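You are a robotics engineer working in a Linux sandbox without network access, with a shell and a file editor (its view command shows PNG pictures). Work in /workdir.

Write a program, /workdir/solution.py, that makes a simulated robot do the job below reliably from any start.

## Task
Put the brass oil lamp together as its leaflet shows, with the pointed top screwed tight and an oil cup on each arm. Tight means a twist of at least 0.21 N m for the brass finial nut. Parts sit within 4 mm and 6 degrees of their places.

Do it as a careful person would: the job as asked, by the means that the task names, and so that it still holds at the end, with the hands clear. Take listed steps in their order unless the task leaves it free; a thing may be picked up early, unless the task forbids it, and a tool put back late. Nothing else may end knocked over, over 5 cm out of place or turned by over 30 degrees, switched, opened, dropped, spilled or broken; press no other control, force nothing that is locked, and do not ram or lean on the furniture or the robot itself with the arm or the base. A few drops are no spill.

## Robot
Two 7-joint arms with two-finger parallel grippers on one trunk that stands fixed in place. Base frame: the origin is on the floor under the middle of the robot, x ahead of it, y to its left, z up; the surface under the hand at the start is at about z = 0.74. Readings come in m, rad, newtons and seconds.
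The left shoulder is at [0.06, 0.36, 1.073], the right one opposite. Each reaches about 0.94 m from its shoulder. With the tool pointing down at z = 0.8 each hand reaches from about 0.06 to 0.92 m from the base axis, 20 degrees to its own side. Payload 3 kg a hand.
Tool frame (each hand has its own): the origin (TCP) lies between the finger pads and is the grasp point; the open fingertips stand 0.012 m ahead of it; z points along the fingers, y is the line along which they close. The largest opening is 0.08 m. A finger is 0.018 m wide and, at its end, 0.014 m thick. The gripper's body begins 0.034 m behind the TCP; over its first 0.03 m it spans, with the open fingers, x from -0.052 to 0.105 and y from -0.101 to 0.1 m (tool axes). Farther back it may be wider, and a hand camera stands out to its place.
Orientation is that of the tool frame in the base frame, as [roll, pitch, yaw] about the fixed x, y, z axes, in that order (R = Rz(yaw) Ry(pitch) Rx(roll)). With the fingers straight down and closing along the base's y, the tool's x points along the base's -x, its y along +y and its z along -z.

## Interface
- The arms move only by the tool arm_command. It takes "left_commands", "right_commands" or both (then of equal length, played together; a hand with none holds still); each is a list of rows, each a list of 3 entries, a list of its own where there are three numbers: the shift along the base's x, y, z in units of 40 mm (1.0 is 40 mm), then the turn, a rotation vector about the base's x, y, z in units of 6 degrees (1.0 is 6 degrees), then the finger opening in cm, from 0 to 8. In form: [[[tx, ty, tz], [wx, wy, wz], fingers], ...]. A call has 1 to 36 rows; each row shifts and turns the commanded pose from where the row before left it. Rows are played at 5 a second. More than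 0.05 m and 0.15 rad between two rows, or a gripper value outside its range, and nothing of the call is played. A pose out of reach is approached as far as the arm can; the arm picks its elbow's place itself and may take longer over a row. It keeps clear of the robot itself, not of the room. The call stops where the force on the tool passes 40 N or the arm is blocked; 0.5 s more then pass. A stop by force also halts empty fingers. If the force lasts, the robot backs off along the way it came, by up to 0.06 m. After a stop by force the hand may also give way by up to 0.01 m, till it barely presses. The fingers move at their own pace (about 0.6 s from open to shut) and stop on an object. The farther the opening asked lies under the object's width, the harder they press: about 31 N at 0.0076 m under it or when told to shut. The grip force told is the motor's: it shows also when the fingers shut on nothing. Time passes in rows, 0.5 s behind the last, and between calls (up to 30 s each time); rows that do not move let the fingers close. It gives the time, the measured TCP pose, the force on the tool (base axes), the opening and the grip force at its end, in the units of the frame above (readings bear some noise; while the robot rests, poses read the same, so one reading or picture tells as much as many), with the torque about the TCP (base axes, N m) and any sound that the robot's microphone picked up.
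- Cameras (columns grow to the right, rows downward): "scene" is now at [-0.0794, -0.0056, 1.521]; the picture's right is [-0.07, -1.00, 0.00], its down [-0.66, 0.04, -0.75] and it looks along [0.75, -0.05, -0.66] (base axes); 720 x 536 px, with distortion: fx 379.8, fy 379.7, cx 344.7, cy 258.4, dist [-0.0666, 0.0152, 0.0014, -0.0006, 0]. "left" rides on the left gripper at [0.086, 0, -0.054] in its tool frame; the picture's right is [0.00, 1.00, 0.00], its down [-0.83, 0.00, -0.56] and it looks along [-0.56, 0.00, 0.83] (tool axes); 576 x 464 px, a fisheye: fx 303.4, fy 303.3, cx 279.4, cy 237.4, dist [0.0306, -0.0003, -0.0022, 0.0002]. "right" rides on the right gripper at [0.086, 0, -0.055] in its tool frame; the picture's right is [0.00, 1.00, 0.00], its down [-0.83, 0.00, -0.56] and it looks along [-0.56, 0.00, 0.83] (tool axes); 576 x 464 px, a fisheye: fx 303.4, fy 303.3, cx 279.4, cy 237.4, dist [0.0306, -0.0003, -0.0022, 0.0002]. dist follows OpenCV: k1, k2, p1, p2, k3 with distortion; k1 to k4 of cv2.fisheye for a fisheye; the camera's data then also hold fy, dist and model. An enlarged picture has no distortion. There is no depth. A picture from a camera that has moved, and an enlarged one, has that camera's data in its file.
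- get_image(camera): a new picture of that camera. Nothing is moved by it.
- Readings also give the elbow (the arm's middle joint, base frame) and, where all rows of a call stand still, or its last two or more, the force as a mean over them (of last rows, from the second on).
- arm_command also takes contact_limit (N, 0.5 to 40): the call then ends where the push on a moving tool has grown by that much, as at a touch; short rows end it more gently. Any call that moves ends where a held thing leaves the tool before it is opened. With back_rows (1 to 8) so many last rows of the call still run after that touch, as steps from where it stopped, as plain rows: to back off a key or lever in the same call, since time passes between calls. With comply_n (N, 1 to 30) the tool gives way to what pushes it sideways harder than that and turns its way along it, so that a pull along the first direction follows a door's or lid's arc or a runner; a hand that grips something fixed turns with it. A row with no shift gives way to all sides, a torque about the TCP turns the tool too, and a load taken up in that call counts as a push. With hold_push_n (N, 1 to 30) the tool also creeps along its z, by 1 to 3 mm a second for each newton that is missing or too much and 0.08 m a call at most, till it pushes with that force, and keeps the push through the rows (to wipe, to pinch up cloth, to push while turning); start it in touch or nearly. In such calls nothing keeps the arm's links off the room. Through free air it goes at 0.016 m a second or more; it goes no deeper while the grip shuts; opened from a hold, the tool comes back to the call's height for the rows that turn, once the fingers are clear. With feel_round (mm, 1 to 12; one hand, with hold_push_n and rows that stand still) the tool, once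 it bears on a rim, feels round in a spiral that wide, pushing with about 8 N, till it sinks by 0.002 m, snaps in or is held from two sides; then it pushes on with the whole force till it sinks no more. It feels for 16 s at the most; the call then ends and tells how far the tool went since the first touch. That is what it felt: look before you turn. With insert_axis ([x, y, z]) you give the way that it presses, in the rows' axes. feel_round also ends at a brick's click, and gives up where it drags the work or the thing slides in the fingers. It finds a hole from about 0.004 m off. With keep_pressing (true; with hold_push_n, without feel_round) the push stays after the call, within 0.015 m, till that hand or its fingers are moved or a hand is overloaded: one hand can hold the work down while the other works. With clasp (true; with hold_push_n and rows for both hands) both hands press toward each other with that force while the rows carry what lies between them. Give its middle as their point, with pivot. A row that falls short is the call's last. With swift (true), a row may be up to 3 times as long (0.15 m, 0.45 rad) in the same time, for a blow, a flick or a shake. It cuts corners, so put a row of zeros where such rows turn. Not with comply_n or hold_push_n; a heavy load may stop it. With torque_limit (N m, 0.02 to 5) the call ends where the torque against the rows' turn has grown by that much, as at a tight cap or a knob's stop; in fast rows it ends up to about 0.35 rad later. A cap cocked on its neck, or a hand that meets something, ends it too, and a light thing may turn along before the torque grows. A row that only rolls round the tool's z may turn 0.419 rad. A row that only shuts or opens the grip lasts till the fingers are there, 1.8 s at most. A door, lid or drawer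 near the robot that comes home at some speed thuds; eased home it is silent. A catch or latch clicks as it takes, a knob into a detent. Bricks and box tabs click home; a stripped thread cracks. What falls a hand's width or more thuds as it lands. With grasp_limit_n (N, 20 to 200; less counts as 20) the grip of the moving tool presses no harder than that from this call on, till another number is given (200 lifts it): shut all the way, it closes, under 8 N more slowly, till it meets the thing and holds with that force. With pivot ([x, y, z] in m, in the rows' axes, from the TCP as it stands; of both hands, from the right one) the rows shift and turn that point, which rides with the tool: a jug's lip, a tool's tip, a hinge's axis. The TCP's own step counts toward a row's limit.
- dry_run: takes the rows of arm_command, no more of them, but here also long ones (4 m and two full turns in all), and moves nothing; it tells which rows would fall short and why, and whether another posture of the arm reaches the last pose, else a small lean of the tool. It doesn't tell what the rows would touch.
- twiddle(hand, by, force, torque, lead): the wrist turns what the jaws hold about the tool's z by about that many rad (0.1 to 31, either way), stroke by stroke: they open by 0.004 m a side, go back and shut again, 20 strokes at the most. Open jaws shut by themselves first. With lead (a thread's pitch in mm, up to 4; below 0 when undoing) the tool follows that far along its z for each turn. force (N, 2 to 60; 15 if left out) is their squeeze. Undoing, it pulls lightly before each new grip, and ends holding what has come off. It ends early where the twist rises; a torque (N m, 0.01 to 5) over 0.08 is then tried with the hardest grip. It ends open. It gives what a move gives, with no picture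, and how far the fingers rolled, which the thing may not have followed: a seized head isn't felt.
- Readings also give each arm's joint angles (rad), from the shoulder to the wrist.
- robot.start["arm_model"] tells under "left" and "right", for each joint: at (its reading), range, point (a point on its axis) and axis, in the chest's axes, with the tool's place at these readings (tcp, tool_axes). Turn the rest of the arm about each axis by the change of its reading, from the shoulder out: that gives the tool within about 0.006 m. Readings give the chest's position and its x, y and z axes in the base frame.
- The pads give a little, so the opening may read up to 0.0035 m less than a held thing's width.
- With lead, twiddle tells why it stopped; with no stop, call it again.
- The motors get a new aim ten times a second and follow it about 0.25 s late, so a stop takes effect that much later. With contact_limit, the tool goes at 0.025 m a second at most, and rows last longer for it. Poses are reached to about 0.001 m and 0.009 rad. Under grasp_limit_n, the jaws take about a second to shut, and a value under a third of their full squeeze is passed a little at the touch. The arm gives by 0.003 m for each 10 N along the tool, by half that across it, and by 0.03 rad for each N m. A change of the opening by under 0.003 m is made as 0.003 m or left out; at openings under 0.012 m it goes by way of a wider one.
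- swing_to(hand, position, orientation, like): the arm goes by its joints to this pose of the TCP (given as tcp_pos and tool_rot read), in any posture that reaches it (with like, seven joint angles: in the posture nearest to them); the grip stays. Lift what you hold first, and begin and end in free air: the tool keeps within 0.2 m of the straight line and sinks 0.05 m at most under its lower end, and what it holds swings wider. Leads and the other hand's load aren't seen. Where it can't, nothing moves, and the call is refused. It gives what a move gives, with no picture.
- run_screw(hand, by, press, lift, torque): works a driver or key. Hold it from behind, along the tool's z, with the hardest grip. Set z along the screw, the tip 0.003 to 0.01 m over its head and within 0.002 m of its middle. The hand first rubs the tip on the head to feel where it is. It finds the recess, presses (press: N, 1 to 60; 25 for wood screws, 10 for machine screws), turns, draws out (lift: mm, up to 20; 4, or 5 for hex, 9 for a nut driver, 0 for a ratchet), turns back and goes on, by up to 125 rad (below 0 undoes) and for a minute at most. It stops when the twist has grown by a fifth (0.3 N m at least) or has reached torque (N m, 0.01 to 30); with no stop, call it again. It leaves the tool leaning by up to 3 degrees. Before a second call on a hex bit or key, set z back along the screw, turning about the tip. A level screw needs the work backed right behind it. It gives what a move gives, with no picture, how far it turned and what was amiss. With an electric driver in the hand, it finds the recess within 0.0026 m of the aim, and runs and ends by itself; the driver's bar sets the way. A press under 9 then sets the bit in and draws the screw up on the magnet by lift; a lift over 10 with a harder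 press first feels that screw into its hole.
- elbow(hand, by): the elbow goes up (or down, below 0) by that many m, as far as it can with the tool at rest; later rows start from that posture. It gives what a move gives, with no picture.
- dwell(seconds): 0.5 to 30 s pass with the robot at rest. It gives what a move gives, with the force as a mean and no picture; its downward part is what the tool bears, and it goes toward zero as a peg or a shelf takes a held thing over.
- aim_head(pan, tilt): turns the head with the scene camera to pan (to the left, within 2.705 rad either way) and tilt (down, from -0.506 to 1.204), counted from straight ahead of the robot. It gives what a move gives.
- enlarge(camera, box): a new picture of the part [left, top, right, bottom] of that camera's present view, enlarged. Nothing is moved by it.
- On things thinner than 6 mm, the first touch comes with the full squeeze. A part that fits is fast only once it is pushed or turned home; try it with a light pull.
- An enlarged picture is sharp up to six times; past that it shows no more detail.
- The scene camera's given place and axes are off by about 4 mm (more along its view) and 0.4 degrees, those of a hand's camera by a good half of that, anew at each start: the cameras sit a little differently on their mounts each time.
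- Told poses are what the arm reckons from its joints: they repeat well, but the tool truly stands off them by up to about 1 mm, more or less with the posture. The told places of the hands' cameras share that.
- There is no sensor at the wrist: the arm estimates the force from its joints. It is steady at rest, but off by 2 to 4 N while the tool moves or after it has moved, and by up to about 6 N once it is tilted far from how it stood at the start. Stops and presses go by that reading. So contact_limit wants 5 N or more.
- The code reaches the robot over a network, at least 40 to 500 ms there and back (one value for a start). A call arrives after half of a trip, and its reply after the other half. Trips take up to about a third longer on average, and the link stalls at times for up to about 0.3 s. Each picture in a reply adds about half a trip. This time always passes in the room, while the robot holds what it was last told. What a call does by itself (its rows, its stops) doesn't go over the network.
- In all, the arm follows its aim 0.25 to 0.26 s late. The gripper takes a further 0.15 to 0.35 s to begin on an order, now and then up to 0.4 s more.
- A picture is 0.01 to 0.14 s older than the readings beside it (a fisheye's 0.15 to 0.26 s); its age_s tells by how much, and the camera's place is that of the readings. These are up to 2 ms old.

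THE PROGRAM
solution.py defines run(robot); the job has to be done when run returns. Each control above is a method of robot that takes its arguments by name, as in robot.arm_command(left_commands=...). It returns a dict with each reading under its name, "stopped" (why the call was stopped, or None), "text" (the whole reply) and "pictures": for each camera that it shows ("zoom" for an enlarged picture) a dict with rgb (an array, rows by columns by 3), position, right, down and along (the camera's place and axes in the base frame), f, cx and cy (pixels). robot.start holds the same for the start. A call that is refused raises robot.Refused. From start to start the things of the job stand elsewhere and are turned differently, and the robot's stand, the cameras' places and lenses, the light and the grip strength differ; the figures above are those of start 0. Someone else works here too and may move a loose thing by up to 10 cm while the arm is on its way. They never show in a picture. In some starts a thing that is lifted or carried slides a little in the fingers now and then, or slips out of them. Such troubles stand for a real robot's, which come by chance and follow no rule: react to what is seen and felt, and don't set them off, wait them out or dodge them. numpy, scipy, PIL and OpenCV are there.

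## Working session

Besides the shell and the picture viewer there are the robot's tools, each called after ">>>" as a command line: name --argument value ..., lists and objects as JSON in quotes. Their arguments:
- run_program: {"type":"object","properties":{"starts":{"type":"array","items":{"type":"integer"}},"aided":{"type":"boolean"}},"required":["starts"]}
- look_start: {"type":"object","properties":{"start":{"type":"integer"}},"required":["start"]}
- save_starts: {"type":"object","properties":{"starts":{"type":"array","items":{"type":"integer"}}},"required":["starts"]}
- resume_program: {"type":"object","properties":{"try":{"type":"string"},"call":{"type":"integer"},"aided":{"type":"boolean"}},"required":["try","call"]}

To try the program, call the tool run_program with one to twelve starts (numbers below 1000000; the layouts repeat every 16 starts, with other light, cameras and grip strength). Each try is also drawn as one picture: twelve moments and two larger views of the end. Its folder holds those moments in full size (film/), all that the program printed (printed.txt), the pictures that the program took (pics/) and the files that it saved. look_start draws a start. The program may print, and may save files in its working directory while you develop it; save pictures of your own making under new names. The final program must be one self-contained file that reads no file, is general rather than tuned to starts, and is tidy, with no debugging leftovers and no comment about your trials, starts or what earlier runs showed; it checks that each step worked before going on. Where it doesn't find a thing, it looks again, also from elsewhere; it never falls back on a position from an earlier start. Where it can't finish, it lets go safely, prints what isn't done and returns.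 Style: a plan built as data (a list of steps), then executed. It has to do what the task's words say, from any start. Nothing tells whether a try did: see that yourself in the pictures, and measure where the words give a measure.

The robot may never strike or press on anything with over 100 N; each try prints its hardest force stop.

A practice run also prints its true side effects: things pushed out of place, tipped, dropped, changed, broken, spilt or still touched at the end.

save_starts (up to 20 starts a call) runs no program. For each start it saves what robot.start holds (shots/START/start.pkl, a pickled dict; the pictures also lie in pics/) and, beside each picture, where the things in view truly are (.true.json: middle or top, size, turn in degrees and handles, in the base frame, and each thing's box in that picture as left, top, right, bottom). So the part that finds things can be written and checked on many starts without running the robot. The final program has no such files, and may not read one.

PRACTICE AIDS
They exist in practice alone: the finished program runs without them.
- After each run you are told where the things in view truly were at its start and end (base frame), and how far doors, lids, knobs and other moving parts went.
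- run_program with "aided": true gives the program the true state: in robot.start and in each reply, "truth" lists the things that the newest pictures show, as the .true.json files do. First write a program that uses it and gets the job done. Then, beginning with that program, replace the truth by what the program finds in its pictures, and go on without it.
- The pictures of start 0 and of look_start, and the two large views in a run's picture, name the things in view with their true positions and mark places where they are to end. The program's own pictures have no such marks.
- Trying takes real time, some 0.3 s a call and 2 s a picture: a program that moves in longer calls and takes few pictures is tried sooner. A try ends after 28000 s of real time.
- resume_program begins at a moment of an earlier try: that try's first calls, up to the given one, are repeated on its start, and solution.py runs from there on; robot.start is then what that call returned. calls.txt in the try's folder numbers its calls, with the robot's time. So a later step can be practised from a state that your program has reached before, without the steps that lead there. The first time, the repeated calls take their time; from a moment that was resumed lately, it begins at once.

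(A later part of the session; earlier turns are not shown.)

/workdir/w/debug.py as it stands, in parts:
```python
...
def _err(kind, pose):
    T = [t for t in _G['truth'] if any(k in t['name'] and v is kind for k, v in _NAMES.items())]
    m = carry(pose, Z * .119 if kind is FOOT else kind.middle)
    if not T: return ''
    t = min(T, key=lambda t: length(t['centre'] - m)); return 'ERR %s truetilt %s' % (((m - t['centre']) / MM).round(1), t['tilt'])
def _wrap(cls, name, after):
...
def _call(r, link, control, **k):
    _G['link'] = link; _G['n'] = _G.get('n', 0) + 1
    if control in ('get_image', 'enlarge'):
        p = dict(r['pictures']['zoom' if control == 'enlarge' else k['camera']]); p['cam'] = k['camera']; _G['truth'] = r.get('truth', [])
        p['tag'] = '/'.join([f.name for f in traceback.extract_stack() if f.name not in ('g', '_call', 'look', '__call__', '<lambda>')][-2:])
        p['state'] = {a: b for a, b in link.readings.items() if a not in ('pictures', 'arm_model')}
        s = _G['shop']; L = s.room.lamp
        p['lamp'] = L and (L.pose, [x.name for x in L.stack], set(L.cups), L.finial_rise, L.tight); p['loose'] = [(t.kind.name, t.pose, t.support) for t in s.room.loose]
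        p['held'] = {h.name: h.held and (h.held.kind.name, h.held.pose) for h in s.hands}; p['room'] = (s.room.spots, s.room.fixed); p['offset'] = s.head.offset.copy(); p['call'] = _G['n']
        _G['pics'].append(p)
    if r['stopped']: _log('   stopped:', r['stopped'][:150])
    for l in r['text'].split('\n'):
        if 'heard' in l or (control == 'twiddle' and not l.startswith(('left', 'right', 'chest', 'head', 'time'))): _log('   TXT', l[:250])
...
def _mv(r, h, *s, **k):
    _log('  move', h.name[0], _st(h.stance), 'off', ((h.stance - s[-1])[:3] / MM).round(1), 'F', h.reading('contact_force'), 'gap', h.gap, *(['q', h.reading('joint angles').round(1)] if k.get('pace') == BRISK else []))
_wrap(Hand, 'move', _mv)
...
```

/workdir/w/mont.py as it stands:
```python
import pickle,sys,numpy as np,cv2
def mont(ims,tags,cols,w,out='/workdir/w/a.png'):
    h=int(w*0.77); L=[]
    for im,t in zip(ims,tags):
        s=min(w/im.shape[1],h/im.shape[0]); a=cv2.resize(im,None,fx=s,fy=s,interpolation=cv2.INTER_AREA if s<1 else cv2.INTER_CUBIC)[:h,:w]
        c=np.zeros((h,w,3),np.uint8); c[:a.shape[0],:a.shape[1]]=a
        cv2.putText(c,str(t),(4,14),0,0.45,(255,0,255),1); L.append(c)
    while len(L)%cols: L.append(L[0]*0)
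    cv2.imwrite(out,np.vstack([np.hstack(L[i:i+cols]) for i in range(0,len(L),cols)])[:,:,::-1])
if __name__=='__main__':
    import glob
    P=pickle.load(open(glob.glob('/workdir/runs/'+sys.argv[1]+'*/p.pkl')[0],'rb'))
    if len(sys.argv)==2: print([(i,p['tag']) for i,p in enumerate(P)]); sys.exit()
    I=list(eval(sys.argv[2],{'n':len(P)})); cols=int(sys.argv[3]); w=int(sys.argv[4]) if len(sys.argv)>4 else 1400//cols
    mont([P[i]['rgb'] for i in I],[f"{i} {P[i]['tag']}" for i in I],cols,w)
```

```bash
cd /workdir; wc -l w/src/*; grep -v "  move" runs/013_start0/log.txt | cut -c1-170 | sed 's/truetilt/tt/' | head -150
```

```text
   90 w/src/10_geometry.py
  254 w/src/20_shapes.py
  352 w/src/30_vision.py
  148 w/src/40_arm.py
  199 w/src/50_hand.py
  145 w/src/60_room.py
  129 w/src/70_choices.py
  409 w/src/80_skills.py
   65 w/src/90_plan.py
 1791 total
   0.0 c0 p-1 mount [array([ 3. ,  2.1, -3.6]), array([ 1.7, -1.7, -2.9])]
   0.0 c0 p-1 ## Next: find the lamp's foot.
   0.0 c0 p-1 SURVEY 
   8.8 c5 p1   found drip dish [0.841 0.128] 0.62; oil cup [ 0.559 -0.127] 0.72; oil cup [ 0.619 -0.006] 0.74; ball bead [0.871 0.304] 0.76; vase stem [0.6   0.185] 0.82;
   8.8 c6 p2   found oil cup [ 0.566 -0.348] 0.76; oil cup [ 0.559 -0.126] 0.72; oil cup [ 0.629 -0.499] 0.80; oil cup [ 0.619 -0.005] 0.73; oil cup [ 0.742 -0.405] 0.80;
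   8.8 c6 p2   misfit [-0.011  0.001  0.   ]
   8.8 c6 p2 ## Next: put the bell collar on the rod.
   8.8 c6 p2   better_stand [ 0.739 -0.099  0.74 ]
  42.7 c8 p3   sight True [ 0.765 -0.047  0.74 ] yaw 0.0 sup 0.79 ERR [ 0.3 -1.9  0. ] tt 0
  49.7 c11 p3   shut 0.0078 31.5 [-2.1  1.2 -0.3]
  59.5 c16 p4   sight True [ 0.738 -0.099  0.74 ] yaw 0.0 sup 0.79 ERR [ 0.4 -1.6  0. ] tt 0
  59.5 c16 p4 PICK bell collar left (0.6985 0.0661 0.7650 y300 t32.0) cost 1.0
  71.2 c19 p5   found drip dish [0.831 0.132] 0.48; oil cup [ 0.609 -0.004] 0.58; bell collar [0.7   0.068] 0.81
  80.8 c22 p5   shut 0.0262 31.2 [-1.8  1.2  0. ]
  83.4 c24 p6   load bell collar sup 0.70 padin [-0.6  0.8 25.5] uptilt 33.4 ERR [-0.5  1.1 -0. ] tt 0
  87.5 c27 p7   sight True [ 0.739 -0.096  0.74 ] yaw 0.0 sup 0.79 ERR [1.1 0.6 0. ] tt 0
  87.5 c27 p7   load bell collar sup 0.87 padin [-1.   1.8 25.6] uptilt 33.0 ERR [ 1.   0.5 -0.4] tt 1
  87.5 c27 p7   bearing -0.4
  91.2 c30 p8   load bell collar sup 0.90 padin [-1.3  1.4 25.9] uptilt 33.2 ERR [ 0.9  0.6 -0.3] tt 1
  91.2 c30 p8   bearing -0.2
  92.4 c31 p8   lined up True [ 0.739 -0.097  0.74 ] ERR [1.1 0.2 0. ] tt 0
  98.5 c32 p8 SLIDE_DOWN 
 103.7 c34 p8    stopped: stopped in row 4 (left hand): the force on the tool changed by as much as was asked; the commanded pose now lies on the row's line, as far along
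 108.0 c37 p9   evidence bell collar 0.79 ERR [0.1 1.2 0. ] tt 0
 108.0 c37 p9 ## Next: put the drip dish on the rod.
 108.0 c37 p9 PICK drip dish left (0.8305 0.1322 0.7590 y330 t32.0) cost 0.0
 112.9 c39 p10   found drip dish [0.83  0.132] 0.48
 120.8 c42 p10   shut 0.0258 31.1 [-1.1  1.6 -1.7]
 123.4 c44 p11   load drip dish sup 0.65 padin [ 6.  -3.9 18.9] uptilt 41.2 ERR [-7.   5.5  1.3] tt 0
 127.7 c47 p12   sight True [ 0.739 -0.097  0.74 ] yaw 0.0 sup 0.74 ERR [0.1 1.5 0. ] tt 0
 127.7 c47 p12   load drip dish sup 0.58 padin [-5.1  2.9 30.3] uptilt 52.6 ERR [  0.7  -0.2 -12.2] tt 9
 127.7 c47 p12   bearing 0.0
 131.9 c50 p13   load drip dish sup 0.69 padin [-5.   2.8 29.8] uptilt 53.2 ERR [  2.3  -2.7 -11.7] tt 21
 131.9 c50 p13   bearing 0.7
 133.1 c51 p13   lined up True [ 0.739 -0.095  0.74 ] ERR [0.1 2.7 0. ] tt 0
 136.9 c52 p13    stopped: stopped in row 16 (left hand): the force on the tool changed by as much as was asked; the commanded pose now lies on the row's line, as far alo
 136.9 c52 p13 SLIDE_DOWN 
 140.6 c54 p13    stopped: stopped in row 4 (left hand): the force on the tool changed by as much as was asked; the commanded pose now lies on the row's line, as far alon
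 141.8 c55 p13    TXT heard: thud
 144.2 c57 p14   evidence drip dish 0.62 ERR [0.1 2.7 0. ] tt 0
 144.2 c57 p14 ## Next: put the vase stem on the rod.
 144.2 c57 p14 PICK vase stem right (0.5892 0.1864 0.7860 y60 t32.0) cost 0.0
 156.4 c60 p15   found vase stem [0.593 0.188] 0.61; reel stem [0.549 0.254] 0.57
 165.8 c63 p15   shut 0.0258 31.3 [ 0.1 -1.3 -1.9]
 168.5 c65 p16   load vase stem sup 0.87 padin [ 0.3  0.  45.8] uptilt 33.8 ERR [0.2 0.4 0.5] tt 1
 173.3 c68 p17   sight True [ 0.739 -0.1    0.74 ] yaw 0.0 sup 0.75 ERR [-0.2 -1.8  0. ] tt 0
 173.3 c68 p17   load vase stem sup 0.89 padin [-0.2 -0.3 45.6] uptilt 34.3 ERR [0.6 0.2 0.3] tt 2
 173.3 c68 p17   bearing 0.7
 177.1 c71 p18   load vase stem sup 0.88 padin [ 0.3 -0.5 45.9] uptilt 34.3 ERR [-0.5  0.8  0.6] tt 2
 177.1 c71 p18   bearing 1.1
 178.4 c72 p18   lined up True [ 0.738 -0.099  0.74 ] ERR [-1.2 -1.4  0. ] tt 0
 184.7 c73 p18    stopped: stopped in row 29 (right hand): the force on the tool changed by as much as was asked; the commanded pose now lies on the row's line, as far al
 184.7 c73 p18 SLIDE_DOWN 
 197.8 c78 p19   evidence vase stem 0.76 ERR [-0.2 -0.4  0. ] tt 0
 197.8 c78 p19 ## Next: put the ball bead on the rod.
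 197.8 c78 p19 PICK ball bead left (0.8593 0.3056 0.7550 y345 t32.0) cost 0.0
 209.4 c81 p20   found ball bead [0.861 0.305] 0.70
 216.9 c84 p20   shut 0.0326 31.0 [-1.6  1.4 -0.9]
 219.5 c86 p21   load ball bead sup 0.95 padin [ 0.2 -0.3 14.9] uptilt 31.2 ERR [1.7 0.7 0.7] tt 0
 224.3 c89 p22   sight True [ 0.737 -0.098  0.74 ] yaw 0.0 sup 0.71 ERR [-0.6  1.4  0. ] tt 0
 224.3 c89 p22   load ball bead sup 0.99 padin [ 1.  -0.5 15. ] uptilt 32.3 ERR [0.9 0.5 0.6] tt 1
 224.3 c89 p22   bearing 0.5
 228.1 c92 p23   load ball bead sup 0.99 padin [ 1.  -0.6 14.7] uptilt 32.3 ERR [0.9 0.7 0.7] tt 0
 228.1 c92 p23   bearing 0.4
 229.3 c93 p23   lined up True [ 0.738 -0.098  0.74 ] ERR [-0.2  1.5  0. ] tt 0
 232.7 c94 p23    stopped: stopped in row 14 (left hand): the force on the tool changed by as much as was asked; the commanded pose now lies on the row's line, as far alo
 237.3 c98 p24   sight True [ 0.737 -0.098  0.74 ] yaw 0.0 sup 0.73 ERR [-0.6  1.2  0. ] tt 0
 237.3 c98 p24   load ball bead sup 0.99 padin [-0.3 -0.2 15.6] uptilt 31.2 ERR [0.9 0.6 0.3] tt 2
 237.3 c98 p24   bearing 0.5
 241.2 c101 p25   load ball bead sup 0.99 padin [-0.8 -0.1 15.7] uptilt 31.2 ERR [0.8 0.1 0.3] tt 1
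 241.2 c101 p25   bearing 0.5
 242.5 c102 p25   lined up True [ 0.738 -0.098  0.74 ] ERR [-0.2  1.5  0. ] tt 0
 247.7 c103 p25 SLIDE_DOWN 
 258.8 c108 p26   evidence ball bead 0.96 ERR [-0.2  2.5  0. ] tt 0
 258.8 c108 p26 ## Next: put the bracket on the rod.
 258.8 c108 p26 PICK bracket right (0.7734 -0.2498 0.7620 y65 t16.0) cost 0.3
 270.6 c111 p27   found bracket [ 0.772 -0.249] 0.68
 278.2 c114 p27   shut 0.0248 31.0 [ 0.2 -1.1 -0.9]
 280.8 c116 p28   load bracket sup 0.54 padin [-0.1 -0.5 22.3] uptilt 16.4 ERR [-2.9 -7.2  0.2] tt 0
 295.5 c119 p29   sight True [ 0.739 -0.101  0.74 ] yaw 0.0 sup 0.66 ERR [ 0.8 -2.4  0. ] tt 0
 295.5 c119 p29   load bracket sup 0.61 padin [-0.2 -0.2 22.2] uptilt 16.4 ERR [-3.5 -6.1  0.8] tt 0
 295.5 c119 p29   bearing 1.5
 299.5 c122 p30   load bracket sup 0.61 padin [-0.  -0.4 22.2] uptilt 16.5 ERR [-3.4 -6.4  0.5] tt 0
 299.5 c122 p30   bearing 1.5
 300.9 c123 p30   lined up True [ 0.738 -0.1    0.74 ] ERR [-0.3 -1.3  0. ] tt 0
 310.9 c127 p31   evidence bracket 0.69 ERR [-2.3 -7.3  0. ] tt 0
 310.9 c127 p31 ## Next: put the reel stem on the rod.
 310.9 c127 p31 PICK reel stem right (0.5494 0.2542 0.7670 y75 t16.0) cost 0.0
 318.6 c129 p32   found finial(z-0.3 az141) [0.563 0.325] 0.59; reel stem [0.55  0.253] 0.75
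 326.5 c132 p32   shut 0.0275 30.6 [ 0.6 -0.1 -0.1]
 329.1 c134 p33   load reel stem sup 0.83 padin [ 0.5  0.9 26.3] uptilt 16.2 ERR [-0.1 -0.7  0.5] tt 0
 334.2 c137 p34   sight True [ 0.738 -0.101  0.74 ] yaw 60.2 sup 0.60 ERR [-0.5 -2.   0. ] tt 0
 334.2 c137 p34   load reel stem sup 0.90 padin [ 0.4  0.6 26.6] uptilt 16.7 ERR [-0.3 -0.7  0.5] tt 1
 334.2 c137 p34   bearing 0.4
 338.5 c140 p35   load reel stem sup 0.93 padin [ 0.2  0.4 26.4] uptilt 16.7 ERR [-0.  -0.   0.9] tt 1
 338.5 c140 p35   bearing 0.2
 339.8 c141 p35   lined up True [ 0.738 -0.101  0.74 ] ERR [-0.5 -1.6  0. ] tt 0
 345.3 c142 p35    stopped: stopped in row 25 (right hand): the force on the tool changed by as much as was asked; the commanded pose now lies on the row's line, as far a
 349.0 c145 p36   evidence reel stem 0.85 ERR [-0.5 -1.6  0. ] tt 0
 349.0 c145 p36 ## Next: put the finial on the rod.
 349.0 c145 p36 PICK finial left (0.5731 0.3174 0.7555 y321 t33.0) cost 2.4
 360.0 c148 p37   found finial(z-0.3 az144) [0.563 0.325] 0.61
 367.7 c151 p37   shut 0.0292 31.3 [-1.3  2.1 -0.2]
 370.3 c153 p38   load finial sup 0.61 padin [-1.7  0.4 15.1] uptilt -72.6 ERR [ 2.1 -1.5 -0.5] tt 106
 370.3 c153 p38 SET_DOWN 
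 383.6 c158 p39   found oil cup [ 0.609 -0.004] 0.68; finial [0.68 0.12] 0.57
 383.6 c158 p39 PICK finial right (0.6801 0.1196 0.7580 y60 t8.0) cost 0.0
 400.4 c162 p40   found finial [0.681 0.12 ] 0.52
 408.9 c165 p40   shut 0.0292 30.3 [-0.6  0.3 -0.3]
 411.6 c167 p41   load finial sup 0.76 padin [ 0.5  0.9 16.8] uptilt 2.5 ERR [-0.5 -1.6  1.4] tt 0
 417.3 c170 p42   sight True [ 0.738 -0.101  0.74 ] yaw 60.3 sup 0.61 ERR [ 0.1 -1.6  0. ] tt 0
 417.3 c170 p42   load finial sup 0.76 padin [-0.   0.8 16.8] uptilt 2.3 ERR [-0.4 -1.   0.8] tt 5
 417.3 c170 p42   bearing None
 421.7 c173 p43   load finial sup 0.72 padin [ 0.1  0.9 16.4] uptilt 2.0 ERR [-0.9 -0.7  1.2] tt 5
 421.7 c173 p43   bearing 0.6
 421.7 c173 p43   sight True [ 0.738 -0.1    0.74 ] yaw 60.3 sup 0.56 ERR [-0.2 -1.1  0. ] tt 0
 423.5 c174 p43   lined up True [ 0.738 -0.1    0.74 ] ERR [-0.2 -1.1  0. ] tt 0
 430.6 c179 p44   sight True [ 0.738 -0.101  0.74 ] yaw 60.7 sup 0.63 ERR [-0.4 -1.8  0. ] tt 0
 430.6 c179 p44   load finial sup 0.80 padin [-0.1  0.1 16.4] uptilt -6.7 ERR [-1.7 -1.4  1.3] tt 2
 430.6 c179 p44   bearing None
 434.9 c182 p45   load finial sup 0.70 padin [ 0.6  0.4 16.2] uptilt -7.3 ERR [-2.  -1.6  2.5] tt 6
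 434.9 c182 p45   bearing 1.4
 434.9 c182 p45   sight True [ 0.737 -0.1    0.74 ] yaw 60.7 sup 0.59 ERR [-1.  -1.2  0. ] tt 0
 436.7 c183 p45   lined up True [ 0.737 -0.1    0.74 ] ERR [-1.  -1.2  0. ] tt 0
 439.2 c184 p45    stopped: stopped in row 9 (right hand): the force on the tool changed by as much as was asked; the commanded pose now lies on the row's line, as far al
 443.6 c188 p46   sight True [ 0.737 -0.1    0.74 ] yaw 60.4 sup 0.66 ERR [-0.3 -1.   0. ] tt 0
 443.6 c188 p46   load finial sup 0.78 padin [ 0.3  0.  16.3] uptilt -9.1 ERR [-2.  -0.8  1.7] tt 5
 443.6 c188 p46   bearing None
 447.9 c191 p47   load finial sup 0.66 padin [ 0.4  0.3 16.3] uptilt -9.2 ERR [-2.3 -1.   2.8] tt 7
 447.9 c191 p47   bearing 0.5
 447.9 c191 p47   sight True [ 0.737 -0.1    0.74 ] yaw 60.6 sup 0.62 ERR [-0.1 -1.2  0. ] tt 0
 449.8 c192 p47   lined up True [ 0.737 -0.1    0.74 ] ERR [-0.1 -1.2  0. ] tt 0
 452.2 c193 p47    stopped: stopped in row 9 (right hand): the force on the tool changed by as much as was asked; the commanded pose now lies on the row's line, as far al
 456.6 c197 p48   sight True [ 0.737 -0.101  0.74 ] yaw 60.6 sup 0.64 ERR [ 0.4 -1.8  0. ] tt 0
 456.6 c197 p48   load finial sup 0.71 padin [ 0.3 -0.  16.7] uptilt -11.8 ERR [-0.6 -0.8  1.3] tt 0
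 456.6 c197 p48   bearing 1.0
 460.9 c200 p49   load finial sup 0.69 padin [ 0.8  0.3 16.4] uptilt -12.8 ERR [-1.1 -0.8  1.7] tt 3
 460.9 c200 p49   bearing None
 460.9 c200 p49   sight True [ 0.737 -0.1    0.74 ] yaw 60.7 sup 0.60 ERR [-0.2 -1.4  0. ] tt 0
 462.7 c201 p49   lined up True [ 0.737 -0.1    0.74 ] ERR [-0.2 -1.4  0. ] tt 0
 465.2 c202 p49    stopped: stopped in row 9 (right hand): the force on the tool changed by as much as was asked; the commanded pose now lies on the row's line, as far al
 471.6 c206 p50   sight True [ 0.739 -0.1    0.74 ] yaw 60.1 sup 0.63 ERR [ 1.6 -1.2  0. ] tt 0
 471.6 c206 p50   load finial sup 0.78 padin [ 0.2 -0.1 17.1] uptilt -14.0 ERR [-0.6 -0.6  0.7] tt 0
 471.6 c206 p50   bearing 0.7
 475.9 c209 p51   load finial sup 0.62 padin [ 0.3 -0.3 17.3] uptilt -15.2 ERR [-0.6 -0.4  1.5] tt 1
 475.9 c209 p51   bearing None
 475.9 c209 p51   sight True [ 0.738 -0.1    0.74 ] yaw 60.6 sup 0.56 ERR [ 0.5 -1.2  0. ] tt 0
 477.7 c210 p51   lined up True [ 0.738 -0.1    0.74 ] ERR [ 0.5 -1.2  0. ] tt 0
 480.2 c211 p51    stopped: stopped in row 9 (right hand): the force on the tool changed by as much as was asked; the commanded pose now lies on the row's line, as far al
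 484.1 c214 p52   evidence finial 0.63 ERR [ 0.5 -1.2  0. ] tt 0
```

View /workdir/runs/013_start0/film.png

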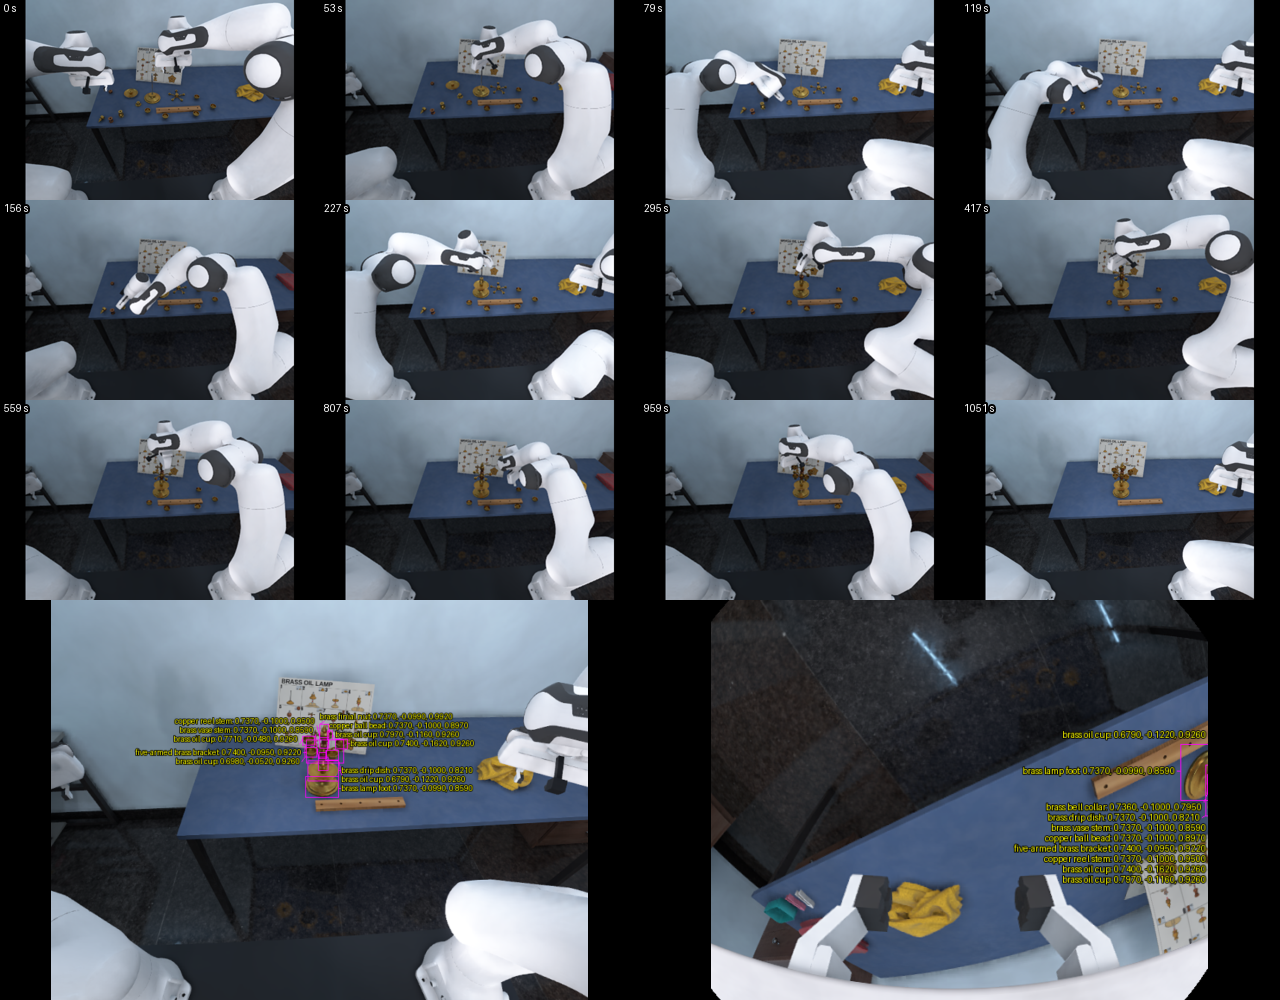

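```bash
cd /workdir && sed -i "s/    if r\['stopped'\]: _log/    if r['stopped'] and 'as much as was asked' not in r['stopped']: _log/; s/_log('  move', h.name\[0\]/_log('  TOUCH' if r else '  move', h.name[0]/; s/truetilt/tt/" w/debug.py; L=runs/013_start0/log.txt; grep -E " c(31|32|33|34|72|73|74|76|93|94|103|104|106|124|125|142|174|175|183|184|211) .*move" $L | cut -c1-130; awk '$1>484' $L | grep -v -E "  move|stopped|PICK|found|shut" | cut -c1-200 | sed 's/truetilt/tt/' | head -64; tail -12 $L | cut -c1-100; python3 w/mont.py 013_start0 '[11,12,13,43,42,9,19,57]' 4
```

```text
  92.4 c31 p8   move l (0.7374 -0.0948 1.0172 y-60 t33.2) off [-0.4  0.6  0.3] F [-0.7  0.2 -2.5] gap 0.0262
  98.5 c32 p8   move l (0.7379 -0.0957 0.9543 y-60 t33.2) off [ 0.5 -0.9  0.3] F [-2.2  1.6 -2.6] gap 0.0262
 102.3 c33 p8   move l (0.7354 -0.0903 0.9538 y-60 t53.8) off [-0.5  1.9  1. ] F [-5.3  4.3 -0.7] gap 0.0078
 103.7 c34 p8   move l (0.7347 -0.0898 0.9526 y-60 t54.3) off [ -0.7   0.5 145.1] F [-6.   2.7 -2.2] gap 0.0078
 178.4 c72 p18   move r (0.7375 -0.0995 1.0367 y45 t34.6) off [-0.   0.1 -0.1] F [-1.1 -0.3 -2.7] gap 0.0258
 184.7 c73 p18   move r (0.7383 -0.0989 0.9748 y45 t34.6) off [ 0.8  0.6 20.8] F [ 1.4  1.9 -3.9] gap 0.0258
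 188.7 c74 p18   move r (0.7386 -0.0983 0.9744 y45 t53.9) off [ 0.3  0.6 -0.3] F [ 0.7  2.7 -4. ] gap 0.0258
 229.3 c93 p23   move l (0.7383 -0.0995 1.0064 y-45 t32.5) off [ 0.  -1.   0.7] F [-0.8  0.8 -2.7] gap 0.0326
 232.7 c94 p23   move l (0.7379 -0.0984 0.9775 y-45 t32.4) off [-0.4  1.1 23.5] F [-3.7  0.6 -1.7] gap 0.0313
 247.7 c103 p25   move l (0.7374 -0.0978 0.9541 y-45 t31.2) off [ 0.6 -0.6  0.1] F [ 2.1 -0.9 -0.1] gap 0.0309
 251.5 c104 p25   move l (0.7357 -0.0967 0.9534 y-45 t54.3) off [-1.5  0.9 -0.4] F [-2.3  1.3 -2.6] gap 0.0309
 307.2 c124 p30   move r (0.7381 -0.1004 0.9465 y60 t16.5) off [ 0.4 -0.1  0.5] F [ 0.5  0.5 -2.5] gap 0.0248
 345.3 c142 p35   move r (0.7380 -0.1000 0.9615 y60 t16.5) off [0.2 0.5 3. ] F [-0.1  1.3  0.5] gap 0.0275
 423.5 c174 p43   move r (0.7376 -0.0986 1.0074 y45 t1.6) off [-0.4  0.4 -0. ] F [-0.2 -0.2 -1.4] gap 0.0292
 426.2 c175 p43   move r (0.7385 -0.0984 0.9913 y45 t1.7) off [0.9 0.2 3.9] F [-1.2 -1.1  3.6] gap 0.0292
 436.7 c183 p45   move r (0.7368 -0.1002 1.0070 y45 t-7.7) off [-0.8 -0.3 -0.2] F [ 0.   0.2 -2.3] gap 0.0275
 439.2 c184 p45   move r (0.7379 -0.0989 0.9926 y45 t-7.3) off [1.1 1.3 5.6] F [ 1.8  1.9 -0.1] gap 0.0275
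 480.2 c211 p51   move r (0.7376 -0.0990 0.9917 y90 t-15.1) off [-0.3  1.   3.2] F [ 1.5  1.2 -0.4] gap 0.0275
 484.1 c214 p52   evidence finial 0.63 ERR [ 0.5 -1.2  0. ] tt 0
 484.1 c214 p52 ## Next: screw the finial tight.
 487.9 c216 p53   sight True [ 0.737 -0.101  0.74 ] yaw 60.7 sup 0.66 ERR [ 0.1 -1.8  0. ] tt 0
 558.7 c219 p53    TXT fingers rolled: 17.802
 558.7 c219 p53    TXT strokes: 7
 622.0 c220 p53    TXT fingers rolled: 15.882
 622.0 c220 p53    TXT strokes: 6
 637.9 c227 p53   twist_held -0.08
 646.5 c232 p53   twist_held 0.0
 654.9 c237 p53   twist_held 0.02999999999999997
 663.1 c242 p53   twist_held 0.09000000000000001
 671.2 c247 p53   twist_held -0.010000000000000009
 679.4 c252 p53   twist_held -0.050000000000000044
 687.7 c257 p53   twist_held 0.03
 695.9 c262 p53   twist_held 0.0
 698.9 c264 p54   sight True [ 0.737 -0.1    0.74 ] yaw 60.4 sup 0.66 ERR [-1.5 -0.7  0. ] tt 0
 698.9 c264 p54 ## Setback: the finial is not tight yet.
 698.9 c264 p54 STAND_BACK 
 706.0 c266 p54 SURVEY 
 707.1 c269 p56   sight True [ 0.737 -0.101  0.74 ] yaw 60.7 sup 0.63 ERR [-0.8 -2.4  0. ] tt 0
 707.1 c269 p56   evidence finial 0.82 ERR [-0.8 -2.4  0. ] tt 0
 707.1 c269 p56   evidence finial 0.82 ERR [-0.8 -2.4  0. ] tt 0
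 707.1 c271 p58 ## Next: screw the finial tight.
 738.1 c273 p59   sight True [ 0.737 -0.1    0.74 ] yaw 60.7 sup 0.67 ERR [-0.6 -1.4  0. ] tt 0
 761.7 c276 p59    TXT fingers rolled: 2.042
 761.7 c276 p59    TXT strokes: 3
 777.3 c283 p59   twist_held -0.05000000000000002
 785.4 c288 p59   twist_held 0.26
 794.1 c293 p59   twist_held 0.44999999999999996
 797.1 c295 p60   sight True [ 0.737 -0.101  0.74 ] yaw 57.2 sup 0.68 ERR [-0.4 -2.   0. ] tt 0
 797.1 c295 p60   evidence finial 0.81 ERR [-0.4 -2.   0. ] tt 0
 797.1 c295 p60 ## Next: put oil cup 1 on its arm.
 817.0 c302 p62   load oil cup sup 0.61 padin [-3.  -3.4 25.1] uptilt -16.9 ERR [ 2.3  1.6 -0.3] tt 2
 825.5 c305 p63   sight True [ 0.737 -0.101  0.74 ] yaw 57.3 sup 0.55 ERR [ 0.2 -1.6  0. ] tt 0
 825.5 c305 p63   load oil cup sup 0.75 padin [-0.  -0.5 23.4] uptilt -23.7 ERR [-0.5 -0.2  1.4] tt 8
 835.2 c310 p64   evidence oil cup 0.71 ERR [-0.2 -0.7  0. ] tt 0
 835.2 c310 p64 ## Next: put oil cup 2 on its arm.
 857.7 c317 p66   load oil cup sup 0.61 padin [ 0.4 -3.9 24.1] uptilt -16.0 ERR [0.4 2.4 0.1] tt 0
 868.7 c321 p67   sight True [ 0.737 -0.099  0.74 ] yaw 57.2 sup 0.56 ERR [-0.5 -0.2  0. ] tt 0
 868.7 c321 p67   load oil cup sup 0.72 padin [ 0.2  0.  22.2] uptilt -23.6 ERR [-0.3  1.2  2.1] tt 8
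 878.4 c326 p68   evidence oil cup 0.75 ERR [-0.1  0.9  0. ] tt 0
 878.4 c326 p68 ## Next: put oil cup 3 on its arm.
 894.5 c333 p70   load oil cup sup 0.92 padin [ 1.1 -0.1 23.8] uptilt 16.5 ERR [-0.2 -0.1  1.3] tt 0
 899.4 c336 p71   sight True [ 0.737 -0.1    0.74 ] yaw 57.3 sup 0.53 ERR [ 0.  -1.1  0. ] tt 0
 899.4 c336 p71   load oil cup sup 0.60 padin [ 4.2 -0.9 23.6] uptilt 17.7 ERR [-3.9 -0.6  1.8] tt 1
 907.7 c342 p72   sight True [ 0.737 -0.1    0.74 ] yaw 57.3 sup 0.54 ERR [ 0.3 -0.9  0. ] tt 0
 907.7 c342 p72   load oil cup sup 0.64 padin [ 0.6 -0.4 24. ] uptilt 17.5 ERR [-0.2  0.1  1.1] tt 2
 917.3 c347 p73   evidence oil cup 0.70 ERR [ 0.6 -0.4  0. ] tt 0
 917.3 c347 p73 ## Next: put oil cup 4 on its arm.
 935.3 c354 p75   load oil cup sup 0.53 padin [-0.8 -0.7 24.3] uptilt 0.6 ERR [1.2 1.8 0.4] tt 0
 945.3 c357 p76   sight True [ 0.736 -0.101  0.74 ] yaw 57.3 sup 0.49 ERR [-0.6 -1.5  0. ] tt 0
 945.3 c357 p76   load oil cup sup 0.78 padin [ 1.3  0.1 22.3] uptilt 0.3 ERR [-1.5 -0.2  2.8] tt 0
 970.8 c363 p77   sight True [ 0.736 -0.1    0.74 ] yaw 57.1 sup 0.52 ERR [-0.7 -1.   0. ] tt 0
 970.8 c363 p77   load oil cup sup 0.79 padin [ 1.3  0.4 22.7] uptilt 1.1 ERR [-1.2  0.1  2.3] tt 0
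 980.3 c368 p78   evidence oil cup 0.71 ERR [-0.8  0.1  0. ] tt 0
 980.3 c368 p78 ## Next: put oil cup 5 on its arm.
1001.0 c375 p80   load oil cup sup 0.61 padin [ 0.6 -0.  22. ] uptilt -0.4 ERR [0.5 0.7 2. ] tt 1
1010.4 c378 p81   sight True [ 0.737 -0.1    0.74 ] yaw 57.0 sup 0.47 ERR [-0.3 -1.3  0. ] tt 0
1010.4 c378 p81   load oil cup sup 0.84 padin [ 1.2 -0.2 21.6] uptilt -0.0 ERR [ 0.  -1.2  2.7] tt 1
1032.9 c383 p82   evidence oil cup 0.71 ERR [-0.5 -0.3  0. ] tt 0
1032.9 c383 p82 ## Next: stand back and check the lamp.
1032.9 c383 p82 SURVEY 
1040.4 c387 p84   sight True [ 0.736 -0.102  0.74 ] yaw 57.5 sup 0.62 ERR [-0.7 -2.5  0. ] tt 0
1040.4 c387 p84   evidence oil cup 0.61 ERR [-1.4 -1.2  0. ] tt 0
1032.9 c383 p82 SURVEY 
1039.3 c384 p82   move r (0.3605 -0.5595 1.0791 y-30 t0.2) off [ 0.5  0.5 -0.9] F [ 0.  -0.7 -1.7] g
1040.4 c387 p84   sight True [ 0.736 -0.102  0.74 ] yaw 57.5 sup 0.62 ERR [-0.7 -2.5  0. ] truetilt 
1040.4 c387 p84   evidence oil cup 0.61 ERR [-1.4 -1.2  0. ] truetilt 0
1040.4 c387 p84   evidence oil cup 0.75 ERR [-1.2 -1.7  0. ] truetilt 0
1040.4 c387 p84   evidence oil cup 0.73 ERR [-0.4 -2.2  0. ] truetilt 0
1040.4 c387 p84   evidence oil cup 0.56 ERR [ 0.1 -1.4  0. ] truetilt 0
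1040.4 c387 p84   evidence oil cup 0.85 ERR [-0.7 -1.   0. ] truetilt 0
1040.4 c388 p85   found 
1040.4 c389 p86   found 
1040.4 c389 p86 ## The lamp is assembled.
1040.4 c389 p86 real 1636.615731716156 cpu 181.369971127
```

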